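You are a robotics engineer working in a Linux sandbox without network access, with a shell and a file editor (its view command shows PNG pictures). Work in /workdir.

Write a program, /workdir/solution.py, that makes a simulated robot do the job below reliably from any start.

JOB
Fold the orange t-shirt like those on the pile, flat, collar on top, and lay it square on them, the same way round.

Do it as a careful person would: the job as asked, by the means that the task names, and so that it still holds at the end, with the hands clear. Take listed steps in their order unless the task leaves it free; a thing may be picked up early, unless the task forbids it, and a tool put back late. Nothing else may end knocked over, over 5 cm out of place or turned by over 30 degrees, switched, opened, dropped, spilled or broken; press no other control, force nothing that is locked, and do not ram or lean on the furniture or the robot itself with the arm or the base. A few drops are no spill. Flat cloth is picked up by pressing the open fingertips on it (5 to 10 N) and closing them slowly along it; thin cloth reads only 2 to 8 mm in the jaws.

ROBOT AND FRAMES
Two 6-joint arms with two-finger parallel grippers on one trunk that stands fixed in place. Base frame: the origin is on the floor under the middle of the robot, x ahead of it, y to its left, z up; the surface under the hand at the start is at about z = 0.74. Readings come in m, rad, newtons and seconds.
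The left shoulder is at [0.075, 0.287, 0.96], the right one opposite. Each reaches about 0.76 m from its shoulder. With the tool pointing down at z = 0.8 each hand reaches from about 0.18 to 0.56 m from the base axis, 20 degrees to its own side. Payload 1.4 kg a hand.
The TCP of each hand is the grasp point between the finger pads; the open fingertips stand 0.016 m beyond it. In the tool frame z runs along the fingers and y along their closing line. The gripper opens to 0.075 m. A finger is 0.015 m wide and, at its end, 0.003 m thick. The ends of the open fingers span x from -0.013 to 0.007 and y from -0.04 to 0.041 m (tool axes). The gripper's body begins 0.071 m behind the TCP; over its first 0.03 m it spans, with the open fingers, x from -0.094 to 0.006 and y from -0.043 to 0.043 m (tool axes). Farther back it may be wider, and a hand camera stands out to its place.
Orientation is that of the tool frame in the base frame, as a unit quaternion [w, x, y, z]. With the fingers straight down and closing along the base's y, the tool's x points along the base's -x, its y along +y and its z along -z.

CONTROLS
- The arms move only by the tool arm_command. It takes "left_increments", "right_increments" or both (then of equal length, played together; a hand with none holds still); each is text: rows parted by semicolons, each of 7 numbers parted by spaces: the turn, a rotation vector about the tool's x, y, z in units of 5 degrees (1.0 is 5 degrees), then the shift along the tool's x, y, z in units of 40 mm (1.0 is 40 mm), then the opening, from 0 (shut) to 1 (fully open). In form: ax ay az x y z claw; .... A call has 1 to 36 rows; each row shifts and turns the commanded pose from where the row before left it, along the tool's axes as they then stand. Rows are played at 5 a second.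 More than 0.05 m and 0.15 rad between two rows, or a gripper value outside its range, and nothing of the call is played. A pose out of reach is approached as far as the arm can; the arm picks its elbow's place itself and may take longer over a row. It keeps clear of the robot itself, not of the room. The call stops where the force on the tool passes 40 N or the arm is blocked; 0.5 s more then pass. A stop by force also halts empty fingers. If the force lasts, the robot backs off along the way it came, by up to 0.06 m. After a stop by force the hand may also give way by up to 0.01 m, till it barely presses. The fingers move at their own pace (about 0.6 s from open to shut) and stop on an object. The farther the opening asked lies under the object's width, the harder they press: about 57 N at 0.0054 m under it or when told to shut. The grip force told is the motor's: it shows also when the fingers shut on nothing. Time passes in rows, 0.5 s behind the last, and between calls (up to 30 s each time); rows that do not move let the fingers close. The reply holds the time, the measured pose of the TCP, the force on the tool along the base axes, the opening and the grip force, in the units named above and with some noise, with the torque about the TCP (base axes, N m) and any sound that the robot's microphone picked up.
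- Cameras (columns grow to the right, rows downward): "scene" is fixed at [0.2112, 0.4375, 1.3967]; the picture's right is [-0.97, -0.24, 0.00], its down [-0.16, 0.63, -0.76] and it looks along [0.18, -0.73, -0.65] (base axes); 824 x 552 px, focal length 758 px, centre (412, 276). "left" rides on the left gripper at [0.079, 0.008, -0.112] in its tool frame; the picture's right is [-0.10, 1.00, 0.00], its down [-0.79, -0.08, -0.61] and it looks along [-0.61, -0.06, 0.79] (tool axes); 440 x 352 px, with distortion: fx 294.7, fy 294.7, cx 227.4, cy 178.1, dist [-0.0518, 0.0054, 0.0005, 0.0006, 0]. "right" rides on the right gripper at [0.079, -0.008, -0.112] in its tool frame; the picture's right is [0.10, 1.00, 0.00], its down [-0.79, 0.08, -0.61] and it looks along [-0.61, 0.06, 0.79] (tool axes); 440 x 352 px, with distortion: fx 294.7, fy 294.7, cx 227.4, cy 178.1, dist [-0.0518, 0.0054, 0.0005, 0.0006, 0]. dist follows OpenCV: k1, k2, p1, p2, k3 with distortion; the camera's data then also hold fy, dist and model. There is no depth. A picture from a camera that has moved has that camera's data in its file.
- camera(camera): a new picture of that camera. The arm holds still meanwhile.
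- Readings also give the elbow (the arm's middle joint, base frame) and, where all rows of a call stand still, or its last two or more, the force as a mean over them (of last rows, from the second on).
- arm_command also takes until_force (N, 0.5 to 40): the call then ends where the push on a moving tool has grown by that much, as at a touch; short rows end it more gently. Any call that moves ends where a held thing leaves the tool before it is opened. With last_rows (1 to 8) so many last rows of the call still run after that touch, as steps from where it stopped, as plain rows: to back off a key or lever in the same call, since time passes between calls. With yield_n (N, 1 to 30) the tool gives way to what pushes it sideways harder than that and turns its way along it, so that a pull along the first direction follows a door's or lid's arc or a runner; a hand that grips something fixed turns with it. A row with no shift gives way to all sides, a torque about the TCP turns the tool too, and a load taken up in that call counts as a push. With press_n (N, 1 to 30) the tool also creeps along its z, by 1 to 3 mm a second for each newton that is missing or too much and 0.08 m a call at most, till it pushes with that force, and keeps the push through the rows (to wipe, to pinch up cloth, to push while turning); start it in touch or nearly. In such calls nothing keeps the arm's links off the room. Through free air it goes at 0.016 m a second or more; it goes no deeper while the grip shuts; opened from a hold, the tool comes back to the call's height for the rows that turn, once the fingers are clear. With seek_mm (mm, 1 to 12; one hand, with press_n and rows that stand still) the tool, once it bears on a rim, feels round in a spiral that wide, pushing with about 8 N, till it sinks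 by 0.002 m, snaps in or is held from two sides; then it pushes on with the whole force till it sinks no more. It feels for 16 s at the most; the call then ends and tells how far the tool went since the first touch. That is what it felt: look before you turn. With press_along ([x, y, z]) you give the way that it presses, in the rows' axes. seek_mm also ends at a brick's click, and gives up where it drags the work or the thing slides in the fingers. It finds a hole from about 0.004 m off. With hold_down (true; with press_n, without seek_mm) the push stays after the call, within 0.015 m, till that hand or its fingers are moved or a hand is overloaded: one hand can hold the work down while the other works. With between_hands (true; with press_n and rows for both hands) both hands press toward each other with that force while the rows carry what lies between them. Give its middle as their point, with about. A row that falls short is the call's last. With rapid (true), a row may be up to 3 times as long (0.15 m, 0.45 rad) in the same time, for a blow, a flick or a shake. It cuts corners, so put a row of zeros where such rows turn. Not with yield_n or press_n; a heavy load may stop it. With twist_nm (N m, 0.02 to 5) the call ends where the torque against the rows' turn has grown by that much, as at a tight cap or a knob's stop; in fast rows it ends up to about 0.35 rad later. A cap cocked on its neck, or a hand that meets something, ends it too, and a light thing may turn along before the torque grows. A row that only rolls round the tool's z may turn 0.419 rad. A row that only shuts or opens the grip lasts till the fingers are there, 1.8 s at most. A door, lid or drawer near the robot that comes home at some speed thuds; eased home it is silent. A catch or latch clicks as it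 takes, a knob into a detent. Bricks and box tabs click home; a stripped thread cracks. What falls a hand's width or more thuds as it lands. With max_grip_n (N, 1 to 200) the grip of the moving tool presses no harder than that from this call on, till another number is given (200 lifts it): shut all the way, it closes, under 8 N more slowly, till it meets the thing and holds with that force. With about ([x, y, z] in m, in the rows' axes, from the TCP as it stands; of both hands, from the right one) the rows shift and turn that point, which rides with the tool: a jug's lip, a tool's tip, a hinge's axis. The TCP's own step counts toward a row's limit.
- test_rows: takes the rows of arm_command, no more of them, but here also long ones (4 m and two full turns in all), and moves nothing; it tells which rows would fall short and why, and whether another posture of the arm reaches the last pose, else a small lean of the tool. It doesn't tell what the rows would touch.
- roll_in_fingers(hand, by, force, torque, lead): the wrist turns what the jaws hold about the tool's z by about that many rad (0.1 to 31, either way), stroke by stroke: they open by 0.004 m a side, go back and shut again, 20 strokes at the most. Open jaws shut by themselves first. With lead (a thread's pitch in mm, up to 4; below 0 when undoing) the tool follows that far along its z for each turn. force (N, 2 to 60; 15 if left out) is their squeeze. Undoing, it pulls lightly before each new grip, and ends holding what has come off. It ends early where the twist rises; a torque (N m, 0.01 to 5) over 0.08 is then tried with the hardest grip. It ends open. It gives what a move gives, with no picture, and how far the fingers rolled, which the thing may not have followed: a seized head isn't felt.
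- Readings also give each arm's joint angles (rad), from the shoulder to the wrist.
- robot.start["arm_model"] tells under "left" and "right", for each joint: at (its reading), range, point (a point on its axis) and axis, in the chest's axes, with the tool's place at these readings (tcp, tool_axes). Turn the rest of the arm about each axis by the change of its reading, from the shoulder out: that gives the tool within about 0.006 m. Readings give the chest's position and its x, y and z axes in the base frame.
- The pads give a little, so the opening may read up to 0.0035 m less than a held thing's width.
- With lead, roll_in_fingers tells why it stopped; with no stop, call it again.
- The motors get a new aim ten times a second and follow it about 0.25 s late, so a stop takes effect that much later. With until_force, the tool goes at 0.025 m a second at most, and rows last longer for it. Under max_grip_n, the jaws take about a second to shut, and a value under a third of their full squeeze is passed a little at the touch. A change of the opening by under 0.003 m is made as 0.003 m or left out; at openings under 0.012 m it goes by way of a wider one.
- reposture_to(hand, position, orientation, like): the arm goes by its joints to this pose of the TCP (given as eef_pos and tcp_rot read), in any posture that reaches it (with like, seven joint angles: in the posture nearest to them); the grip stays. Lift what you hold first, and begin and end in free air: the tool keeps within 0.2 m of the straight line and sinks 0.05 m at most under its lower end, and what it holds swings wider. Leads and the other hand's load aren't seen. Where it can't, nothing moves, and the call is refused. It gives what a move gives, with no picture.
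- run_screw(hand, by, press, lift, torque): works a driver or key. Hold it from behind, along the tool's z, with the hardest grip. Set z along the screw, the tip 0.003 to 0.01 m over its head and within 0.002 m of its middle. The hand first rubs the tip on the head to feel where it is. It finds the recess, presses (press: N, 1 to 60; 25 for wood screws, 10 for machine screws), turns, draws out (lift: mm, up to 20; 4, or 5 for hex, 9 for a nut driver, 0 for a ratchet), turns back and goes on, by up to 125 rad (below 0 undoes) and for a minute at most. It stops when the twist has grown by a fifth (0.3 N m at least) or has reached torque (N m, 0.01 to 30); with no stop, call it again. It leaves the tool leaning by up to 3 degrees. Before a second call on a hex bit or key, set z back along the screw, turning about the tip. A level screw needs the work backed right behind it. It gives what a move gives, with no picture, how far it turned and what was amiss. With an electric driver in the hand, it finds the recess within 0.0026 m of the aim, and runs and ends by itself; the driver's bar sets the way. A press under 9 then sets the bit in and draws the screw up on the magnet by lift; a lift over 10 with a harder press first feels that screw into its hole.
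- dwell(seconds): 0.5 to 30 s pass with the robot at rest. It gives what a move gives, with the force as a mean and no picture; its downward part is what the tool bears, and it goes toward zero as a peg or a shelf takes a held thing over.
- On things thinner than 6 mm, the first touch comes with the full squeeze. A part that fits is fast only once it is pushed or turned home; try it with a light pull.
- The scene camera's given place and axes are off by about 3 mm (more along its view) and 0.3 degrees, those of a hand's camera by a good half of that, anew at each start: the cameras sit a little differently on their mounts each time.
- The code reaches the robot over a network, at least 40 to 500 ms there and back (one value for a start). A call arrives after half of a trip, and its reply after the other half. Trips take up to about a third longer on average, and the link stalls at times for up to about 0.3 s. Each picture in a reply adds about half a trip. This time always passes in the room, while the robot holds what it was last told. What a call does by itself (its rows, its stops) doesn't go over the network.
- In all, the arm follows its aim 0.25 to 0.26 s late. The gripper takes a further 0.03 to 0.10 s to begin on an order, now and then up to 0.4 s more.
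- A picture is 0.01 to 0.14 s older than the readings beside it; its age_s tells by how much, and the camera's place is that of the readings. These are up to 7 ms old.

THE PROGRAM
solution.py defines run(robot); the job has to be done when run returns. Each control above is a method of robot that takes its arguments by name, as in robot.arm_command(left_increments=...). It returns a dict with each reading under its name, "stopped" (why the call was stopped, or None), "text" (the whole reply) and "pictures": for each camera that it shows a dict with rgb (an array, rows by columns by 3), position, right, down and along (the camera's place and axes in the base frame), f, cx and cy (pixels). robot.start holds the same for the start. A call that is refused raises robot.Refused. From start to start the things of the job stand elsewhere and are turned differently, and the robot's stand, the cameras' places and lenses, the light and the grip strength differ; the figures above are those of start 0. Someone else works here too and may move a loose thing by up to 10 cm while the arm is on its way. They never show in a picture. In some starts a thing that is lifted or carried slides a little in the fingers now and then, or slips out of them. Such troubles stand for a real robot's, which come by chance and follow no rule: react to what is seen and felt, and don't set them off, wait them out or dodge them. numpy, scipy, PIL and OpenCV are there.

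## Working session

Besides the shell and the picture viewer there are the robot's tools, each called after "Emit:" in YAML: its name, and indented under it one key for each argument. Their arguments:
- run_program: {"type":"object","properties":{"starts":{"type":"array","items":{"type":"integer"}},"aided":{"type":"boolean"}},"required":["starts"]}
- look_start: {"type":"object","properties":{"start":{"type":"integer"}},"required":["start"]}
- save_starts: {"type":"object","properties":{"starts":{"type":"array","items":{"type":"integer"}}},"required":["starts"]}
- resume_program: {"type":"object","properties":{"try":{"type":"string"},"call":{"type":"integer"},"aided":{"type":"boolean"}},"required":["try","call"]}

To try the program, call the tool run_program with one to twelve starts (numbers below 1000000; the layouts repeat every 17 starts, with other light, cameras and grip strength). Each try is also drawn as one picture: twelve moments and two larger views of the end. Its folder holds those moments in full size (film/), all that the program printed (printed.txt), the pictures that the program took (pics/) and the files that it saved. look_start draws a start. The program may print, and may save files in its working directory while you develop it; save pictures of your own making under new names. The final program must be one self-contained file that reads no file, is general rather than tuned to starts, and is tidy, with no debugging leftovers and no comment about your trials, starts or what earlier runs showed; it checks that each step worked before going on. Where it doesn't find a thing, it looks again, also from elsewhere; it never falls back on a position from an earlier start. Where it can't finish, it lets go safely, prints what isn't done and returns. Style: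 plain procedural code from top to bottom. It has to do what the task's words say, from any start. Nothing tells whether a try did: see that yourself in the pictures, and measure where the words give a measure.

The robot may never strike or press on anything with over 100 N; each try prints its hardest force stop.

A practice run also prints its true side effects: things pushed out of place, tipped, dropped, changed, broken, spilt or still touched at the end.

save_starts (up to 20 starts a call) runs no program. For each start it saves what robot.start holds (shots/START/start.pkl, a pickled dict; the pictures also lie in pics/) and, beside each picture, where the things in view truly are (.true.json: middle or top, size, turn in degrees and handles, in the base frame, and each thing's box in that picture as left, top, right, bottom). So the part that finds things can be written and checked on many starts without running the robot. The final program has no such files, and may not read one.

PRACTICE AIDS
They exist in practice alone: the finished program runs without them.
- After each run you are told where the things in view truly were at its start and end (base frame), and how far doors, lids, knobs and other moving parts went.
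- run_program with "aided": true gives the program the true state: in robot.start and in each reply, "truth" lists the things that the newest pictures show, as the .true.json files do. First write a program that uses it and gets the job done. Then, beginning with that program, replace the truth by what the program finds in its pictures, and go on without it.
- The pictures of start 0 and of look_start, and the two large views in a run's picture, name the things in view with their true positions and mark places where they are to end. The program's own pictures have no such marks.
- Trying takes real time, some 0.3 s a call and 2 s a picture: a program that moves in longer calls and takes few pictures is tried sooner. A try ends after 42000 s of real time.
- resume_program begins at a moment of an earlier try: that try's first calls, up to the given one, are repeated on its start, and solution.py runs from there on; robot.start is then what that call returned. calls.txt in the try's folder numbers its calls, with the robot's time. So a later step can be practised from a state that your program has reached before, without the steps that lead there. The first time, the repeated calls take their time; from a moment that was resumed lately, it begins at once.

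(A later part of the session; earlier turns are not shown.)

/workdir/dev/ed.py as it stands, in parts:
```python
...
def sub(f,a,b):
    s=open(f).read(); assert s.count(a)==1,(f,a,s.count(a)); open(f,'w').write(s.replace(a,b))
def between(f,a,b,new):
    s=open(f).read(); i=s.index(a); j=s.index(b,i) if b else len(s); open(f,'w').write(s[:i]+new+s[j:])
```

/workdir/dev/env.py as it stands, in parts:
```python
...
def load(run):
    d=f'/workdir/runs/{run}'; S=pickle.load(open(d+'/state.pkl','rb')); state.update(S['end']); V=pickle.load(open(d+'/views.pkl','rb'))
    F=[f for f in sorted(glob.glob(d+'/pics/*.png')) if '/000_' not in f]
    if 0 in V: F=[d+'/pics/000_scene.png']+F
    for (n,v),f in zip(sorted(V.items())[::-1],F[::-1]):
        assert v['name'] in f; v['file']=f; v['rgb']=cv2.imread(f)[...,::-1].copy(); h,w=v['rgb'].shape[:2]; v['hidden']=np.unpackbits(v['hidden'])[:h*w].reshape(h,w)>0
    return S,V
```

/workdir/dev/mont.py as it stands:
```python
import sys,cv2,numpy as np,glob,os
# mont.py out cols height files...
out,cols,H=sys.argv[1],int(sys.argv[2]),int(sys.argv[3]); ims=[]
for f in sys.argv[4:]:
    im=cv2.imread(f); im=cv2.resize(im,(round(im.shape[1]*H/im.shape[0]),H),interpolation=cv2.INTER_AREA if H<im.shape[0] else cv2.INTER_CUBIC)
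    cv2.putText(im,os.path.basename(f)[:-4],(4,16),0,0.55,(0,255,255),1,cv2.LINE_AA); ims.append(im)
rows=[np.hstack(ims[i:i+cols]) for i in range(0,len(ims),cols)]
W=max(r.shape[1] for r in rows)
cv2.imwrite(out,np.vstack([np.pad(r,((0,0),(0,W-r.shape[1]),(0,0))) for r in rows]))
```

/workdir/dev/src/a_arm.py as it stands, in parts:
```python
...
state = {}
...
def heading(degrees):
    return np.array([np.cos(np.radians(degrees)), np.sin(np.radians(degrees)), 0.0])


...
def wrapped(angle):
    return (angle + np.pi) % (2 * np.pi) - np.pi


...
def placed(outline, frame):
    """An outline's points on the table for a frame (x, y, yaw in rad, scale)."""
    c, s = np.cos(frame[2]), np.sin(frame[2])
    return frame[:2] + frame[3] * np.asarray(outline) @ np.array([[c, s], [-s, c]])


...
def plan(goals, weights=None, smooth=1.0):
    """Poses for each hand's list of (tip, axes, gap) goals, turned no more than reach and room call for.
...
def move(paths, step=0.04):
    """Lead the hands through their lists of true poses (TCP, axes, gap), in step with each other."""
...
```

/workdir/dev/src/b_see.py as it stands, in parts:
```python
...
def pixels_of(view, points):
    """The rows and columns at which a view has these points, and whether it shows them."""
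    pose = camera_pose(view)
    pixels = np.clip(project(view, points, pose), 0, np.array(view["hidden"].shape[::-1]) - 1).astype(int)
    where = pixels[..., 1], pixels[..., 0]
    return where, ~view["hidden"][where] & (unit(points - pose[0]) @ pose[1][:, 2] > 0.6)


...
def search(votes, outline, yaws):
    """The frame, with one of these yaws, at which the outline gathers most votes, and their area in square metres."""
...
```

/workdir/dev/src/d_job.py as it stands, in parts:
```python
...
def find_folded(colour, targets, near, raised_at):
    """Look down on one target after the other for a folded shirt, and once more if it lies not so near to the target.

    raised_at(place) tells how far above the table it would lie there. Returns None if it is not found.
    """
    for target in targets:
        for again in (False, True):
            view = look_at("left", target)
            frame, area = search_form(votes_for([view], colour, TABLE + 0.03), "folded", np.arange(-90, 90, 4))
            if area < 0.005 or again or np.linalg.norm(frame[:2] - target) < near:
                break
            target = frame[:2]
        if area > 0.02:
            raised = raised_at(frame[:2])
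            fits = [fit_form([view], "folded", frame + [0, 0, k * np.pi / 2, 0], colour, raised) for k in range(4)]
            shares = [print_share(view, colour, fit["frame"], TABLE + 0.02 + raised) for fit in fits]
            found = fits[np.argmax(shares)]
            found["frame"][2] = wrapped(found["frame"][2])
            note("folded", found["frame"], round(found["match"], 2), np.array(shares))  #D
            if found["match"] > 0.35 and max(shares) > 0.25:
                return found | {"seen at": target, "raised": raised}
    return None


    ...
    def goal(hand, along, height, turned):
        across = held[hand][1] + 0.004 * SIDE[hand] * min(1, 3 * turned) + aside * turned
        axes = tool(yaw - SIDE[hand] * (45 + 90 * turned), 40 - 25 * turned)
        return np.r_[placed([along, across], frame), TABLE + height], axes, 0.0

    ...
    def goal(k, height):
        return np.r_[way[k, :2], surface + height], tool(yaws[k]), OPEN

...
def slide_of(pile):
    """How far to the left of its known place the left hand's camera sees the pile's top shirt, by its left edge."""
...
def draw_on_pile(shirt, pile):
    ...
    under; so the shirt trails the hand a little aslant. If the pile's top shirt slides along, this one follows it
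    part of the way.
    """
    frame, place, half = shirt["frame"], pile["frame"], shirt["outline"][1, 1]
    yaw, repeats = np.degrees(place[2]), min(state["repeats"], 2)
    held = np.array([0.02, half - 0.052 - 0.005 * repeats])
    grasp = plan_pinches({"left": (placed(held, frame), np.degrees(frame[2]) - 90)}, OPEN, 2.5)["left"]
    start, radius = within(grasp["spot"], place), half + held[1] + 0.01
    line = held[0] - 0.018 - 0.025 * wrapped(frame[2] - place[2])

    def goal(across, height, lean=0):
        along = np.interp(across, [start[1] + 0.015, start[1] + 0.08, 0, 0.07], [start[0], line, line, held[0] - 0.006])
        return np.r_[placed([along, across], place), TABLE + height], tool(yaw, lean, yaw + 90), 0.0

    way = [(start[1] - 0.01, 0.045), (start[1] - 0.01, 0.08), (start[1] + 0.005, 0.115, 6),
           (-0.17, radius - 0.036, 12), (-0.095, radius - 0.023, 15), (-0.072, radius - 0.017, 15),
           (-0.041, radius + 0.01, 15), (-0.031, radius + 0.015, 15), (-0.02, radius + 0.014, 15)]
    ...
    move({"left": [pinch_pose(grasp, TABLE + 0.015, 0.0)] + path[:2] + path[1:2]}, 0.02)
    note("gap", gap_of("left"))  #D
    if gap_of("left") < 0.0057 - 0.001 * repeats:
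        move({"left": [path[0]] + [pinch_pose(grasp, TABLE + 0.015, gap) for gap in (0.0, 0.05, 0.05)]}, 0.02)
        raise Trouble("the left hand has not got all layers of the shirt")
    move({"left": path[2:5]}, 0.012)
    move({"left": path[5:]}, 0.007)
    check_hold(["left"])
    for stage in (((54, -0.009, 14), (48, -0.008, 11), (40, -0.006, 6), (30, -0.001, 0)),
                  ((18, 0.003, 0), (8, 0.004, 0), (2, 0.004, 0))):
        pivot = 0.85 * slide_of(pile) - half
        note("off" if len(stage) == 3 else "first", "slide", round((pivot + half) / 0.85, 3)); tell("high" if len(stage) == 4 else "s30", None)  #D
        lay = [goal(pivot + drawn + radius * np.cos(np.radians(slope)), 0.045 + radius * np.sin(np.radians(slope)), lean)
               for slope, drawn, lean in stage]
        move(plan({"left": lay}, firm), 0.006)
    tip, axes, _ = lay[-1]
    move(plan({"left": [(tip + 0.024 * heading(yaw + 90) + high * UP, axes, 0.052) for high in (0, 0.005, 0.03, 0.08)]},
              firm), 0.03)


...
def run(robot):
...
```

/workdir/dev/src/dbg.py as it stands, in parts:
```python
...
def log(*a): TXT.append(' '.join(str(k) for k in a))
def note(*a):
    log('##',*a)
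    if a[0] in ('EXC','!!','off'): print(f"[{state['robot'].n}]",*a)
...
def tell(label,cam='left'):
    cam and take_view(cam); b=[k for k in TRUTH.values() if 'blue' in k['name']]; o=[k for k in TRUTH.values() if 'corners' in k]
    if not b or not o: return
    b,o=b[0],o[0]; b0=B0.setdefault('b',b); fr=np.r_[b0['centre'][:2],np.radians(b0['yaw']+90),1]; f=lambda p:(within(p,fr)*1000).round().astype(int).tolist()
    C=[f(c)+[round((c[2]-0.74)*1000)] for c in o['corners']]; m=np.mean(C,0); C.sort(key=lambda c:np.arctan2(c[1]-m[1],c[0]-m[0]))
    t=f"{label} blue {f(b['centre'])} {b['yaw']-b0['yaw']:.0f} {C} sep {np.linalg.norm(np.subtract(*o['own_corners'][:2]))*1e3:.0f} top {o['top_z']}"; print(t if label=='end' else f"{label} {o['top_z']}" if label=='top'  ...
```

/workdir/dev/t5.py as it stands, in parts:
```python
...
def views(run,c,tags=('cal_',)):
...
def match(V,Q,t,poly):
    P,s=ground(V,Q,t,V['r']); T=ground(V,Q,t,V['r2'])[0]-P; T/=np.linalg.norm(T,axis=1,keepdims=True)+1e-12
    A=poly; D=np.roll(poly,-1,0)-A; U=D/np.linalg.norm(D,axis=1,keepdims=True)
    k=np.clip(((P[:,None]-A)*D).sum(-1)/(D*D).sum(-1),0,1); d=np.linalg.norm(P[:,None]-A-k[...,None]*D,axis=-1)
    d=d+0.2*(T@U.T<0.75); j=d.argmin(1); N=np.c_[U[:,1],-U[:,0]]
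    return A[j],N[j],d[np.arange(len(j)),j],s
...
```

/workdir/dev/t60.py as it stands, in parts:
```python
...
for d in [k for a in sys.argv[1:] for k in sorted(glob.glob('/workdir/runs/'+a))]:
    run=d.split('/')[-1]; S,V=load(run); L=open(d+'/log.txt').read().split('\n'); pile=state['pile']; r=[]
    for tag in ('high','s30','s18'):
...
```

View /tmp/m.png

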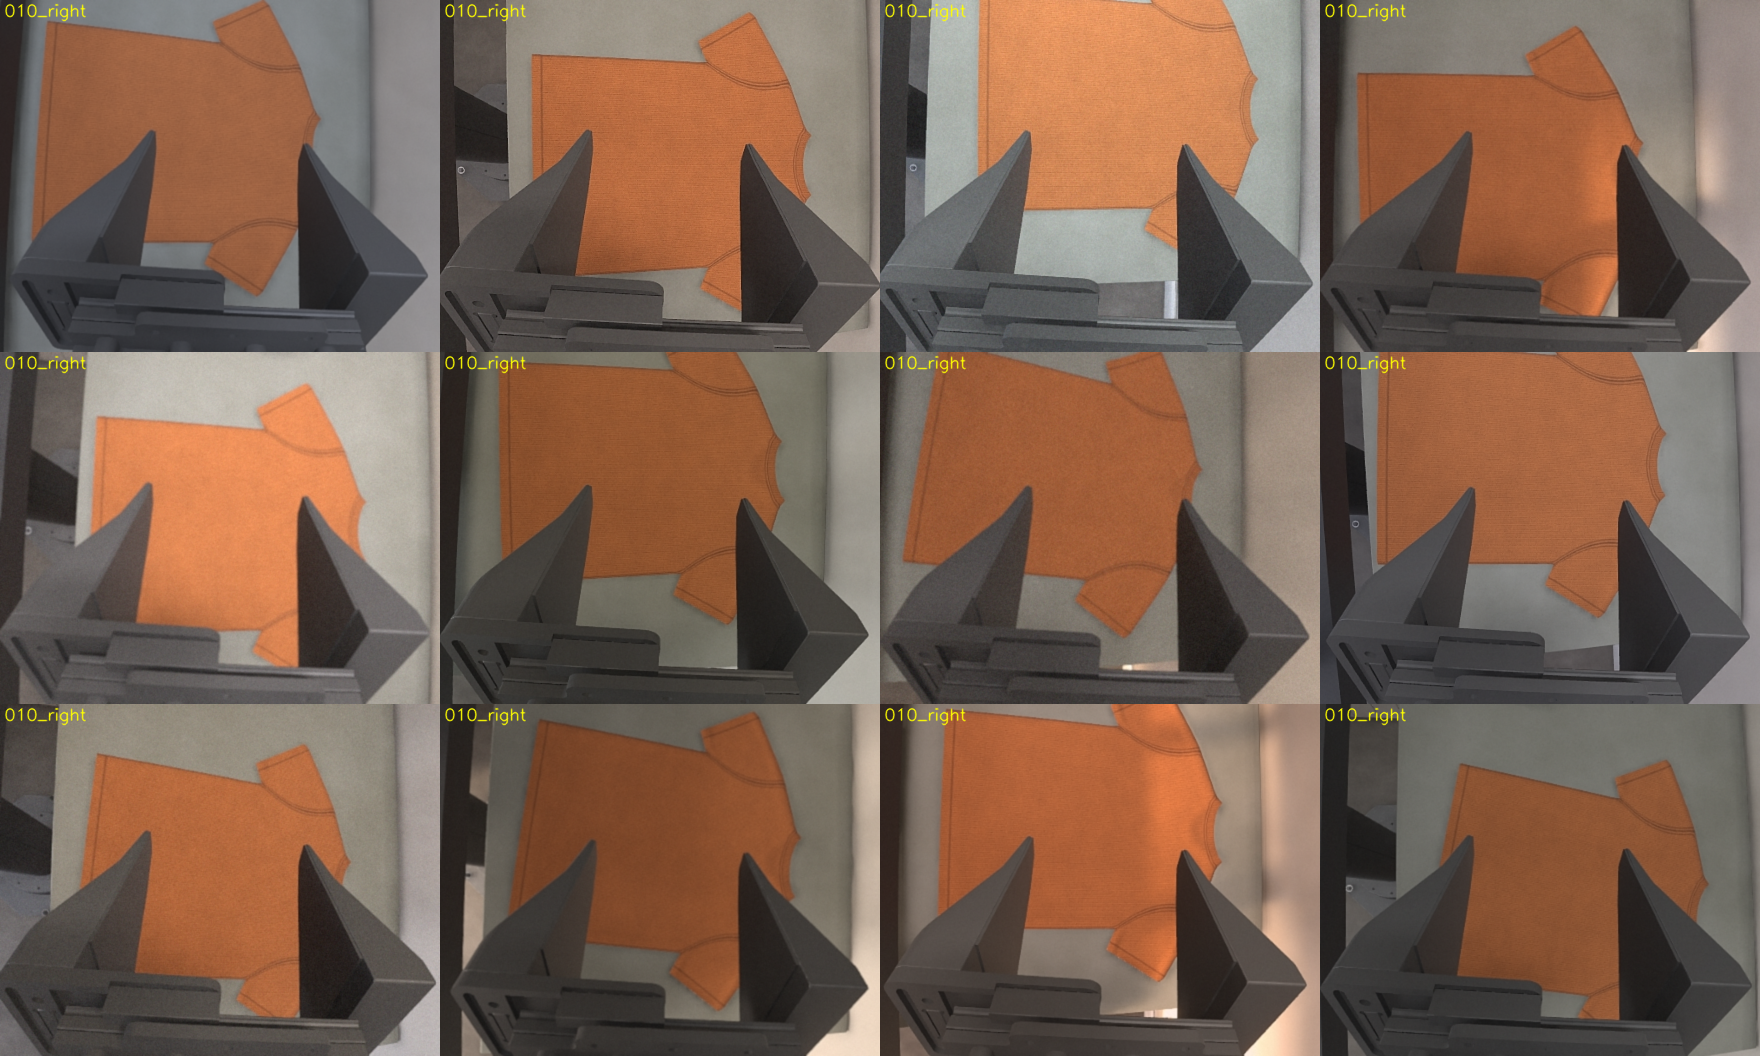

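```bash
cd /workdir/runs && python3 - <<'E'
import glob,re,subprocess
fs=[]
for r in sorted(glob.glob('090_start*')):
    fs.append(sorted(glob.glob(r+'/pics/*_right.png'))[-1])
    L=open(r+'/log.txt').read().split('\n')
    i=[k for k,l in enumerate(L) if '## fit folded' in l][0]
    s=[l for l in L[:i] if '## fit strip' in l][-1]
    t=L[i+2]; t=eval(t[t.index('[([['):])[0]
    print(r[-3:],s[13:90],'|',L[i][14:],'| own',[c[0] for c in t[2]],'neck',t[3][0],'corn',[c[0] for c in t[0]])
subprocess.run(['python3','../dev/mont.py','/tmp/m.png','4','352']+fs)
E
```

```text
138 [0.185 0.006] -2.4 [-0.009 -0.009 -0.01  -0.011 -0.01  -0.011  0.004  0.003 - | [0.305 0.001] -3.5 [ 0.001 -0.01   0.   ] 0.79 | own [0.188, 0.206, 0.26, 0.324] neck 0.203 corn [0.417, 0.427, 0.193, 0.185]
139 [0.224 0.005] -1.4 [-0.011 -0.005 -0.006 -0.006 -0.01  -0.007 -0.001  0.007 - | [0.331 0.005] 1.8 [-0.003 -0.004 -0.   ] 0.78 | own [0.224, 0.234, 0.299, 0.364] neck 0.214 corn [0.227, 0.437, 0.436, 0.228]
140 [0.224 0.004] -0.7 [-0.006 -0.005 -0.01  -0.007 -0.01  -0.011  0.001  0.004 - | [0.34  0.004] 0.5 [-0.016 -0.01  -0.002] 0.78 | own [0.246, 0.255, 0.279, 0.274] neck 0.233 corn [0.229, 0.446, 0.444, 0.224]
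141 [ 0.18  -0.004] -0.7 [-0.009 -0.004 -0.007 -0.009 -0.01  -0.007  0.003  0.003 | [ 0.302 -0.001] -0.5 [-0.009 -0.004  0.   ] 0.82 | own [0.189, 0.208, 0.261, 0.324] neck 0.199 corn [0.189, 0.406, 0.415, 0.206]
142 [ 0.215 -0.006] 0.1 [-0.012 -0.008 -0.015 -0.012 -0.018 -0.011  0.002  0.004  | [ 0.335 -0.002] -0.9 [-0.009 -0.017 -0.002] 0.8 | own [0.226, 0.24, 0.304, 0.381] neck 0.231 corn [0.23, 0.447, 0.451, 0.236]
143 [ 0.178 -0.033] 5.3 [-0.011 -0.003 -0.014 -0.01  -0.012 -0.009  0.001  0.006  | [ 0.303 -0.011] 6.0 [-0.002 -0.007  0.001] 0.81 | own [0.196, 0.207, 0.29, 0.331] neck 0.207 corn [0.206, 0.43, 0.412, 0.187]
144 [0.178 0.017] -4.0 [-0.01  -0.004 -0.003 -0.007 -0.006 -0.008  0.003  0.004 - | [0.302 0.01 ] -5.8 [-0.005  0.    -0.001] 0.75 | own [0.186, 0.201, 0.24, 0.3] neck 0.189 corn [0.4, 0.421, 0.215, 0.178]
145 [0.181 0.004] -2.5 [-0.009 -0.007 -0.009 -0.01  -0.011 -0.011  0.003  0.    - | [ 0.309 -0.001] -1.7 [-0.    -0.014 -0.002] 0.85 | own [0.186, 0.204, 0.264, 0.316] neck 0.203 corn [0.416, 0.42, 0.21, 0.18]
146 [0.223 0.006] -1.5 [-0.012 -0.006 -0.01  -0.016 -0.013 -0.005 -0.003  0.01  - | [0.336 0.003] -0.8 [-0.003  0.    -0.001] 0.68 | own [0.227, 0.229, 0.293, 0.364] neck 0.222 corn [0.225, 0.428, 0.438, 0.235]
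147 [0.213 0.002] -1.5 [-0.01  -0.004 -0.009 -0.011 -0.007 -0.008 -0.     0.005 - | [0.331 0.008] 1.0 [-0.002 -0.002  0.001] 0.84 | own [0.226, 0.233, 0.326, 0.347] neck 0.236 corn [0.221, 0.443, 0.443, 0.243]
148 [ 0.197 -0.002] -1.8 [-0.012 -0.005 -0.012 -0.012 -0.012 -0.011  0.001  0.006 | [0.316 0.001] 0.7 [-0.002 -0.009  0.001] 0.78 | own [0.199, 0.21, 0.277, 0.338] neck 0.216 corn [0.198, 0.427, 0.416, 0.222]
149 [ 0.221 -0.011] 1.1 [-0.007 -0.012 -0.019 -0.006 -0.012 -0.016  0.     0.006  | [ 0.349 -0.023] -5.1 [-0.    -0.016 -0.002] 0.85 | own [0.24, 0.24, 0.317, 0.371] neck 0.246 corn [0.45, 0.472, 0.232, 0.229]
```

View /tmp/m.png

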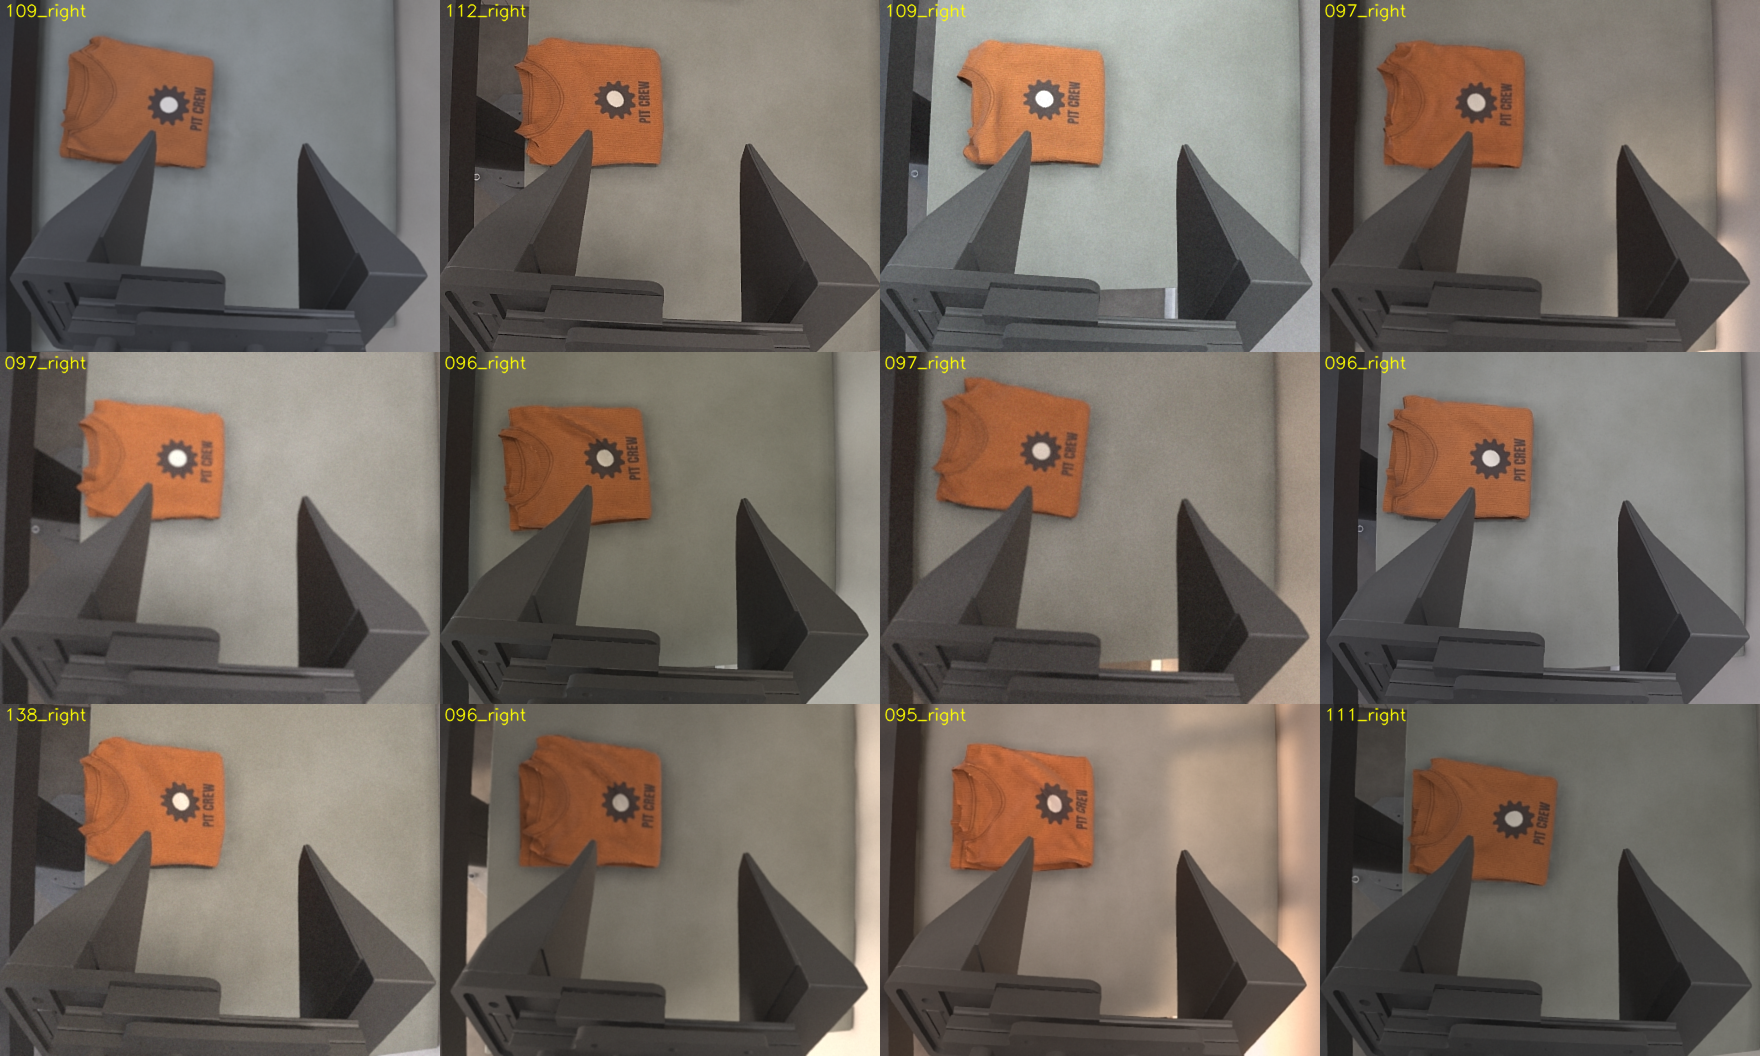

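```bash
cd /workdir/dev && cat t61.py env.py; grep -h "TELL\|slide" ../runs/090_start144/log.txt | cut -c1-250
```

```text
from env import *
import re
def feat(view,frame,height):
    spots = placed(np.mgrid[-0.07:-0.035:0.005, -0.015:0.016:0.005].reshape(2, -1).T, frame)
    where, shown = pixels_of(view, np.c_[spots, np.full(len(spots), height)]); return where,shown
S,V=load('090_start140'); v=V[96]; B=balanced(v['rgb']); w,sh=feat(v,np.array([.469,.245,.237,1]),0.76)
r,g,b=(k[w] for k in B); print(sh.mean()); print((r/g).reshape(7,-1).round(2)); print((r/b).reshape(7,-1).round(2)[3]); print(r.reshape(7,-1).round()[3])
m=orange(v['rgb']); print(np.median(B[0][m]/B[1][m]),np.median(B[0][m]/B[2][m]),np.median(B[0][m]))
im=np.hstack([v['rgb'],np.dstack([m*255]*3).astype('u1')]); im[w]=(0,255,0); cv2.imwrite('/tmp/m.png',im[...,::-1])
import sys,pickle,numpy as np
def note(*a): print(*a)
def log(*a): pass
def show(*a): pass
for f in ('a_arm','b_see','c_cloth','d_job'): exec(open(f'/workdir/dev/src/{f}.py').read())
np.set_printoptions(precision=3,suppress=True,linewidth=170)
state.update(offsets={h:SAG.copy() for h in HANDS},local={h:np.zeros(3) for h in HANDS},push={h:np.zeros(3) for h in HANDS})
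import glob
def load(run):
    d=f'/workdir/runs/{run}'; S=pickle.load(open(d+'/state.pkl','rb')); state.update(S['end']); V=pickle.load(open(d+'/views.pkl','rb'))
    F=[f for f in sorted(glob.glob(d+'/pics/*.png')) if '/000_' not in f]
    if 0 in V: F=[d+'/pics/000_scene.png']+F
    for (n,v),f in zip(sorted(V.items())[::-1],F[::-1]):
        assert v['name'] in f; v['file']=f; v['rgb']=cv2.imread(f)[...,::-1].copy(); h,w=v['rgb'].shape[:2]; v['hidden']=np.unpackbits(v['hidden'])[:h*w].reshape(h,w)>0
    return S,V
[81] travel<slide<slide_folded t=163.8 w=949 n=20 l tip=[0.299 0.012 0.849] err=[-3.  4. -0.] F=[-1.  1. -1.] gap=0.075 gf=0
[82] slide<slide_folded<attempt t=165.0 w=950 n=3 l tip=[0.3  0.01 0.8 ] err=[-2.  2.  1.] F=[1. 0. 1.] gap=0.075 gf=0
[83] slide<slide_folded<attempt t=166.5 w=970 n=4 l tip=[0.298 0.009 0.748] err=[-7.  3.  8.] F=[-2.  5. 16.] gap=0.0749 gf=0
[84] slide<slide_folded<attempt t=173.4 w=1172 n=31 l tip=[0.388 0.171 0.746] err=[15. -9.  8.] F=[ 1. -5. 20.] gap=0.0746 gf=0
[85] slide<slide_folded<attempt t=174.9 w=1200 n=4 l tip=[0.379 0.179 0.845] err=[ 7. -2. -2.] F=[ 1.  0. -1.] gap=0.075 gf=0
TELL start blue [0, 0] 0 [[-82, -386, 17], [120, -367, 11], [101, -161, 10], [-119, -201, 5]] sep 27 top 0.781
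[99] slide_of<draw_on_pile<attempt camera {'camera': 'left'} w=1452
## first slide 0.033
TELL high blue [-7, 27] 4 [[-123, -105, 35], [87, -110, 31], [78, 14, 173], [-74, 54, 127]] sep 36 top 0.952
[101] slide_of<draw_on_pile<attempt camera {'camera': 'left'} w=1543
## off slide 0.06
TELL s30 blue [-13, 53] 9 [[-117, -57, 59], [94, -78, 37], [95, 101, 113], [-63, 125, 61]] sep 38 top 0.903
TELL top blue [-13, 53] 9 [[-112, -42, 51], [107, -50, 49], [96, 162, 60], [-88, 146, 50]] sep 32 top 0.823
TELL top blue [-13, 53] 9 [[-113, -38, 54], [107, -50, 49], [96, 163, 56], [-88, 147, 45]] sep 31 top 0.818
TELL top blue [-13, 53] 9 [[-113, -38, 54], [107, -50, 48], [100, 162, 52], [-88, 148, 45]] sep 31 top 0.815
TELL end blue [-13, 53] 9 [[-113, -38, 55], [107, -50, 48], [102, 163, 49], [-88, 148, 45]] sep 31 top 0.815
```

```bash
cd /workdir/runs && for r in 089_start* 090_start*; do echo -n "$r: "; grep -h "^TELL \(start\|high\|s30\|end\)" $r/log.txt | sed 's/TELL //; s/\[\[.*sep/sep/; s/ top.*//; s/ blue//' | tr '\n' '|'; echo; done
```

```text
089_start126: start [0, 0] 0 sep 21|high [-1, 3] 1 sep 55|s30 [-2, 7] 2 sep 54|end [-1, 7] 2 sep 52|
089_start127: start [0, 0] 0 sep 20|high [0, 1] 0 sep 47|s30 [-1, 7] 1 sep 44|end [-1, 7] 1 sep 40|
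089_start128: start [0, 0] 0 sep 20|high [0, 0] 0 sep 45|s30 [-1, 0] 0 sep 45|end [-1, 0] 0 sep 39|
089_start129: start [0, 0] 0 sep 21|high [0, 0] 0 sep 23|s30 [-1, 4] 1 sep 23|end [-1, 4] 1 sep 24|
089_start130: start [0, 0] 0 sep 20|high [-2, 16] 2 sep 73|s30 [-2, 16] 2 sep 72|end [-2, 16] 2 sep 74|
089_start131: start [0, 0] 0 sep 18|high [-5, 12] 1 sep 68|s30 [-8, 21] 2 sep 73|end [-8, 21] 2 sep 70|
089_start132: start [0, 0] 0 sep 18|high [0, 0] 0 sep 95|s30 [0, 0] 0 sep 99|end [0, 0] 0 sep 101|
089_start133: start [0, 0] 0 sep 21|high [0, 0] 0 sep 33|s30 [0, 0] 0 sep 32|end [0, 0] 0 sep 28|
089_start134: start [0, 0] 0 sep 13|high [0, 0] 0 sep 42|s30 [0, 2] 0 sep 42|end [0, 2] 0 sep 31|
089_start135: start [0, 0] 0 sep 17|high [0, 0] 0 sep 51|s30 [0, 0] 0 sep 55|end [0, 0] 0 sep 59|
089_start136: start [0, 0] 0 sep 21|high [0, 0] 1 sep 57|s30 [0, 0] 1 sep 56|end [0, 0] 0 sep 52|
089_start137: start [0, 0] 0 sep 29|high [-4, 12] 1 sep 85|s30 [-5, 15] 1 sep 87|end [-5, 15] 1 sep 91|
090_start138: start [0, 0] 0 sep 22|high [0, 0] 0 sep 39|s30 [0, 0] 0 sep 38|end [0, 0] 0 sep 23|
090_start139: start [0, 0] 0 sep 13|high [1, 2] 1 sep 38|s30 [1, 2] 1 sep 36|end [1, 2] 1 sep 37|
090_start140: 
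090_start141: start [0, 0] 0 sep 19|high [-1, 9] 1 sep 38|s30 [-1, 9] 1 sep 36|end [-1, 9] 1 sep 40|
090_start142: start [0, 0] 0 sep 17|high [0, 0] 0 sep 36|s30 [0, 0] 0 sep 36|end [0, 0] 0 sep 28|
090_start143: start [0, 0] 0 sep 16|high [-2, 9] 1 sep 54|s30 [-2, 9] 1 sep 51|end [-2, 9] 1 sep 43|
090_start144: start [0, 0] 0 sep 27|high [-7, 27] 4 sep 36|s30 [-13, 53] 9 sep 38|end [-13, 53] 9 sep 31|
090_start145: start [0, 0] 0 sep 17|high [0, 0] 0 sep 11|s30 [0, 0] 0 sep 15|end [0, 0] 0 sep 18|
090_start146: start [0, 0] 0 sep 35|high [-1, 2] 1 sep 16|s30 [-1, 2] 1 sep 14|end [-1, 2] 1 sep 8|
090_start147: start [0, 0] 0 sep 10|high [0, 0] 0 sep 49|s30 [-1, 4] 1 sep 46|end [-1, 4] 1 sep 43|
090_start148: start [0, 0] 0 sep 16|high [0, 0] 0 sep 43|s30 [0, 0] 0 sep 44|end [0, 0] 0 sep 47|
090_start149: start [0, 0] 0 sep 20|high [0, 0] 0 sep 33|s30 [0, 0] 0 sep 30|end [0, 0] 0 sep 18|
```

```bash
cd /workdir/dev && cat > t62.py <<'E'
from env import *
import re,os
W={'old':(-0.07,-0.035,0.015),'a':(-0.075,-0.015,0.015),'b':(-0.08,-0.02,0.015),'c':(-0.08,-0.02,0.03),'d':(-0.075,-0.01,0.025),'e':(-0.085,-0.025,0.035)}
def share(view,mask,frame,height,w):
    spots = placed(np.mgrid[w[0]:w[1]:0.005, -w[2]:w[2]+0.001:0.005].reshape(2, -1).T, frame)
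    where, shown = pixels_of(view, np.c_[spots, np.full(len(spots), height)])
    return np.mean(shown & ~mask[where])
R={k:[] for k in W}; names=[]
for d in sorted(glob.glob('/workdir/runs/0[89]*_start*')):
    if not os.path.exists(d+'/views.pkl'): continue
    run=os.path.basename(d)
    try: S,V=load(run)
    except Exception as e: continue
    L=open(d+'/log.txt').read().split('\n'); n=None
    for i,l in enumerate(L):
        m=re.match(r'\[(\d+)\].*camera',l)
        if m: n=int(m.group(1))
        if l.startswith('## folded') and n in V and 'rgb' in V[n]:
            fits=[re.search(r'folded \[(.*?)\] (\S+)',k) for k in L[i-4:i]]
            if not all(fits): continue
            fr=[np.r_[np.array(f.group(1).split(),float),np.radians(float(f.group(2))),1] for f in fits]
            col=orange if L[i-1].startswith('##') else blue
            raised=0.021 if col is blue else 0.041*(np.linalg.norm(fr[0][:2]-state['pile']['frame'][:2])<0.12)
            mask=col(V[n]['rgb'])
            old=np.array([share(V[n],mask,f,0.76+raised,W['old']) for f in fr]); k=old.argmax()
            if '140' in run and col is orange: k=int(np.argmin([abs(wrapped(f[2]-0.24)) for f in fr]))
            names.append((run,n,col.__name__))
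            for key,w in W.items():
                s=np.array([share(V[n],mask,f,0.76+raised,w) for f in fr]); R[key].append((s[k],np.delete(s,k).max()))
print(len(names))
for key in W:
    r=np.array(R[key]); o=np.argsort(r[:,0]-r[:,1])[:6]
    print(key,'right pct',np.percentile(r[:,0],[0,1,2,5,50]).round(2),'wrong',np.percentile(r[:,1],[50,95,99,100]).round(2)); print('   ',[(names[i][0][-3:],names[i][1],names[i][2][0],*r[i].round(2).tolist()) for i in o])
E
python3 t62.py
```

```text
164
old right pct [0.04 0.06 0.56 0.61 0.89] wrong [0. 0. 0. 0.]
    [('140', 104, 'o', 0.04, 0.0), ('140', 96, 'o', 0.04, 0.0), ('140', 100, 'o', 0.07, 0.0), ('142', 112, 'o', 0.55, 0.0), ('142', 124, 'o', 0.57, 0.0), ('130', 86, 'o', 0.59, 0.0)]
a right pct [0.26 0.29 0.62 0.64 0.73] wrong [0.   0.02 0.1  0.13]
    [('140', 96, 'o', 0.26, 0.13), ('140', 104, 'o', 0.27, 0.1), ('140', 100, 'o', 0.3, 0.1), ('142', 124, 'o', 0.63, 0.06), ('142', 112, 'o', 0.62, 0.05), ('138', 90, 'b', 0.62, 0.0)]
b right pct [0.18 0.21 0.54 0.57 0.7 ] wrong [0.   0.01 0.05 0.05]
    [('140', 96, 'o', 0.18, 0.05), ('140', 104, 'o', 0.19, 0.05), ('140', 100, 'o', 0.21, 0.05), ('142', 124, 'o', 0.55, 0.04), ('142', 112, 'o', 0.54, 0.01), ('130', 86, 'o', 0.56, 0.0)]
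c right pct [0.11 0.13 0.39 0.4  0.49] wrong [0.   0.03 0.04 0.06]
    [('140', 104, 'o', 0.11, 0.03), ('140', 96, 'o', 0.11, 0.03), ('140', 100, 'o', 0.14, 0.03), ('142', 112, 'o', 0.39, 0.04), ('142', 124, 'o', 0.42, 0.06), ('130', 86, 'o', 0.38, 0.01)]
d right pct [0.26 0.28 0.48 0.49 0.55] wrong [0.01 0.08 0.13 0.15]
    [('140', 96, 'o', 0.26, 0.15), ('140', 104, 'o', 0.27, 0.13), ('140', 100, 'o', 0.29, 0.13), ('144', 87, 'o', 0.51, 0.07), ('142', 112, 'o', 0.55, 0.09), ('142', 124, 'o', 0.56, 0.1)]
e right pct [0.04 0.06 0.28 0.3  0.41] wrong [0.   0.02 0.03 0.03]
    [('140', 104, 'o', 0.05, 0.01), ('140', 96, 'o', 0.04, 0.0), ('140', 100, 'o', 0.07, 0.01), ('142', 112, 'o', 0.28, 0.02), ('142', 95, 'o', 0.29, 0.02), ('142', 124, 'o', 0.31, 0.03)]
```

```bash
cd /workdir/dev && cp -r src old/src_090 && cat > /tmp/e.py <<'E'
from ed import *
sub(D,"np.mgrid[-0.07:-0.035:0.005, -0.015:0.016:0.005]","np.mgrid[-0.065:-0.012:0.005, -0.015:0.016:0.005]")
sub(D,"max(shares) > 0.25","max(shares) > 0.15")
between(D,"    for stage in (((54, -0.009, 14)","    tip, axes, _ = lay[-1]",'''
    def lay(slope, drawn, lean=0):
        out, height = radius * heading(slope)[:2]
        return goal(drawn - half + out, 0.045 + height, lean)

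    move(plan({"left": [lay(54, -0.009, 14), lay(48, -0.008, 11), lay(40, -0.006, 6), lay(30, -0.001)]}, firm), 0.006)
    follow = min(0.65 * slide_of(pile), 0.022)
    note("off", "slide", round(follow / 0.65, 3)); tell("s30", None)  #D
    down = [lay(18, 0.003 + 0.5 * follow), lay(8, 0.004 + follow), lay(2, 0.004 + follow)]
    move(plan({"left": down}, firm), 0.006)
''')
sub(D,"tip, axes, _ = lay[-1]","tip, axes, _ = down[-1]")
sub(D,"line = held[0] - 0.018 - 0.025","line = held[0] - 0.015 - 0.025")
sub(D,"held[0] - 0.006])","held[0] - 0.003])")
E
cat ed.py; PYTHONPATH=. python3 /tmp/e.py && sed -n '/^def draw_on_pile/,/^def pat_flat/p' src/d_job.py | tail -28; sed -i "s/^W={.*/W={'old':(-0.07,-0.035,0.015),'n':(-0.065,-0.012,0.015)}/" t62.py; python3 t62.py; cat final.sh t49.py t52.py fin2.py
```

```text
A,B,C,D,G=('/workdir/dev/src/'+k for k in('a_arm.py','b_see.py','c_cloth.py','d_job.py','dbg.py'))
def sub(f,a,b):
    s=open(f).read(); assert s.count(a)==1,(f,a,s.count(a)); open(f,'w').write(s.replace(a,b))
def between(f,a,b,new):
    s=open(f).read(); i=s.index(a); j=s.index(b,i) if b else len(s); open(f,'w').write(s[:i]+new+s[j:])
    tell("start", None)  #D
    check_place(view, shirt, orange, TABLE + 0.012, 0.68)
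    check_place(view, pile, blue, PILE_TOP - 0.008, 0.45)
    pinch({"left": grasp}, 0.065 * np.sum((grasp["spot"] - shoulder("left")[:2]) ** 2) - 0.004)
    move({"left": [pinch_pose(grasp, TABLE + 0.015, 0.0)] + path[:2] + path[1:2]}, 0.02)
    note("gap", gap_of("left"))  #D
    if gap_of("left") < 0.0057 - 0.001 * repeats:
        move({"left": [path[0]] + [pinch_pose(grasp, TABLE + 0.015, gap) for gap in (0.0, 0.05, 0.05)]}, 0.02)
        raise Trouble("the left hand has not got all layers of the shirt")
    move({"left": path[2:5]}, 0.012)
    move({"left": path[5:]}, 0.007)
    check_hold(["left"])

    def lay(slope, drawn, lean=0):
        out, height = radius * heading(slope)[:2]
        return goal(drawn - half + out, 0.045 + height, lean)

    move(plan({"left": [lay(54, -0.009, 14), lay(48, -0.008, 11), lay(40, -0.006, 6), lay(30, -0.001)]}, firm), 0.006)
    follow = min(0.65 * slide_of(pile), 0.022)
    note("off", "slide", round(follow / 0.65, 3)); tell("s30", None)  #D
    down = [lay(18, 0.003 + 0.5 * follow), lay(8, 0.004 + follow), lay(2, 0.004 + follow)]
    move(plan({"left": down}, firm), 0.006)
    tip, axes, _ = down[-1]
    move(plan({"left": [(tip + 0.024 * heading(yaw + 90) + high * UP, axes, 0.052) for high in (0, 0.005, 0.03, 0.08)]},
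              firm), 0.03)


def pat_flat(shirt):
164
old right pct [0.04 0.06 0.56 0.61 0.89] wrong [0. 0. 0. 0.]
    [('140', 104, 'o', 0.04, 0.0), ('140', 96, 'o', 0.04, 0.0), ('140', 100, 'o', 0.07, 0.0), ('142', 112, 'o', 0.55, 0.0), ('142', 124, 'o', 0.57, 0.0), ('130', 86, 'o', 0.59, 0.0)]
n right pct [0.38 0.41 0.62 0.65 0.75] wrong [0.   0.05 0.17 0.22]
    [('140', 96, 'o', 0.38, 0.22), ('140', 104, 'o', 0.39, 0.17), ('140', 100, 'o', 0.42, 0.17), ('134', 15, 'b', 0.62, 0.0), ('138', 90, 'b', 0.62, 0.0), ('109', 15, 'b', 0.64, 0.0)]
#!/bin/sh
cd /workdir/dev/src; cat a_arm.py b_see.py c_cloth.py d_job.py | grep -v '#D$' > /workdir/solution.py
# widths of the shirt in the last picture (on the pile) and before the draw
from env import *
import glob,json,re
from fake import PILES
def extents(f,z,yaw0,at=None):
    p=json.load(open(f[:-3]+'json')); p['rgb']=cv2.imread(f)[...,::-1].copy(); v=make_view('x',p)
    m=cv2.morphologyEx(orange(v['rgb']).astype('u1'),cv2.MORPH_OPEN,np.ones((3,3),'u1')); c=max(cv2.findContours(m,cv2.RETR_EXTERNAL,cv2.CHAIN_APPROX_NONE)[0],key=cv2.contourArea)[:,0]
    W=on_plane(rays(v,c+0.5),v['pose'],z)[0]; Q=within(W,np.r_[W.mean(0),np.radians(yaw0),1])*1000
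    a=min(np.arange(-12,12.1,0.5),key=lambda a:np.ptp(within(Q,np.r_[0,0,np.radians(a),1]),axis=0).prod()); Q2=within(Q,np.r_[0,0,np.radians(a),1])
    lo=Q[:,0].min(); st=[np.ptp(Q[np.abs(Q[:,0]-lo-s)<12,1]) for s in (35,110,185)]
    return np.r_[np.ptp(Q,axis=0),np.ptp(Q2,axis=0),a,st].round()
A=[]
for d in [k for a in sys.argv[1:] for k in sorted(glob.glob('/workdir/runs/'+a))]:
    run=d.split('/')[-1]; f=sorted(glob.glob(d+'/pics/*left.png'))[-1]
    if 'neither' in open(d+'/printed.txt').read(): continue
    e=extents(f,0.795,PILES[int(run.split('start')[1])%17][2]); A.append(e); s=''
    try: s=[l for l in open(d+'/log.txt') if 'fit strip' in l][-1]; s=(np.array(re.findall(r'\[(.*?)\]',s)[1].split(),float)*1000).round()
    except Exception: pass
    print(run,e,s)
print('mean',np.mean(A,0).round(),'sd',np.std(A,0).round())
# edges of the orange shirt in the last picture, in the frame of the blue one as seen from the same pose earlier
from env import *
import glob,json,re
from fake import PILES
def load(f):
    p=json.load(open(f[:-3]+'json')); p['rgb']=cv2.imread(f)[...,::-1].copy(); return make_view('x',p)
def contour(v,col,z):
    m=cv2.morphologyEx(col(v['rgb']).astype('u1'),cv2.MORPH_OPEN,np.ones((3,3),'u1')); c=max(cv2.findContours(m,cv2.RETR_EXTERNAL,cv2.CHAIN_APPROX_NONE)[0],key=cv2.contourArea)[:,0]
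    return on_plane(rays(v,c+0.5),v['pose'],z)[0]
def pile_of(d):
    fs=sorted(glob.glob(d+'/pics/*left.png')); pos=[np.array(json.load(open(f[:-3]+'json'))['position']) for f in fs]
    same=[f for f,p in zip(fs[:-1],pos) if np.linalg.norm(p-pos[-1])<0.012]
    for f in same[::-1]:
        v=load(f)
        if blue(v['rgb']).mean()>0.08: break
    else: return None,None
    q=PILES[int(d.split('start')[1])%17]; fr=np.array([q[0],q[1],np.radians(q[2]),1])
    x=fit_form([v],'folded',fr,blue,0.021); return x,fs[-1]
if __name__=='__main__':
  A=[]
  for d in [k for a in sys.argv[1:] for k in sorted(glob.glob('/workdir/runs/'+a))]:
    if 'neither' in open(d+'/printed.txt').read(): continue
    x,last=pile_of(d)
    if x is None: print(d,'none'); continue
    Q=within(contour(load(last),orange,0.793),x['frame'])*1000
    st=[Q[np.abs(Q[:,0]-s)<12,1] for s in (-80,0,70)]; al=[Q[np.abs(Q[:,1]-s)<12,0] for s in (-70,70)]
    e=np.r_[[s.max() for s in st],[s.min() for s in st],[a.min() for a in al],[a.max() for a in al],Q[:,1].max(),Q[:,1].min(),Q[:,0].min(),Q[:,0].max()].round().astype(int); A.append(e)
    print(d.split('/')[-1],'L',e[:3],'R',e[3:6],'fold',e[6:8],'top',e[8:10],'ext',e[10:],'mid',round(e[:6].mean()),round(e[6:10].mean()),(x['outline'][2]*2000).round())
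  print(np.mean(A,0).round(),np.std(A,0).round(),sep='\n')
# fin2.py out size runs... : final top views of final builds, rectified about the pile found in the first look
from env import *
import glob,json
from fake import PILES
out,S=sys.argv[1],int(sys.argv[2]); ims=[]
for d in [k for a in sys.argv[3:] for k in sorted(glob.glob('/workdir/runs/'+a))]:
    run=d.split('/')[-1]; f=sorted(glob.glob(d+'/pics/*left.png'))[-1]; p=json.load(open(f[:-3]+'json')); p['rgb']=cv2.imread(f)[...,::-1].copy()
    v=make_view('x',p); q=PILES[int(run.split('start')[1])%17]; fr=np.array([q[0],q[1],np.radians(q[2]),1]); pose=v['pose']
    m=(orange(v['rgb'])|blue(v['rgb'])).astype('u1'); h=0.165
    def remap(im,fr,h,S):
        G=placed(np.stack(np.meshgrid(np.linspace(h,-h,S),np.linspace(h,-h,S),indexing='ij'),-1),fr)
        pix=project(v,np.concatenate([G,np.full((S,S,1),0.79)],-1),pose).astype('f4'); return cv2.remap(im,pix[...,0],pix[...,1],cv2.INTER_CUBIC),G
    M,G=remap(m,fr,0.22,220)
    if M.sum()<3000: continue
    fr[:2]=G[M>0].mean(0); im,_=remap(v['rgb'],fr,h,S); im=np.clip(im*(235.0/np.percentile(im,98)),0,255).astype('u1')
    r=np.array([[.122,.1075],[.122,-.1075],[-.122,-.1075],[-.122,.1075]])
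    cv2.polylines(im,[np.round((h-r[:,::-1])/2/h*S).astype('i4')],True,(0,255,255),1)
    cv2.putText(im,run,(4,14),0,0.5,(255,255,0),1,cv2.LINE_AA); ims.append(im[...,::-1])
cols=4 if len(ims)>6 else 3
rows=[np.hstack(ims[i:i+cols]) for i in range(0,len(ims),cols)]; W=max(r.shape[1] for r in rows)
cv2.imwrite(out,np.vstack([np.pad(r,((0,0),(0,W-r.shape[1]),(0,0))) for r in rows]))
```

```bash
cd /workdir/dev && ./final.sh && python3 fake.py 2>&1 | tail -5; grep -c "#D\|note(\|log(\|tell(" ../solution.py; python3 -m pyflakes ../solution.py; cp ../solution.py old/final_091.py
```

```text
12 folded t=223 {}
13 folded t=226 {'r1': (0.004, 0)}
14 folded t=225 {}
15 folded t=231 {'r1': (0.004, 0)}
16 folded t=225 {}
1
python3.13: No module named pyflakes
```

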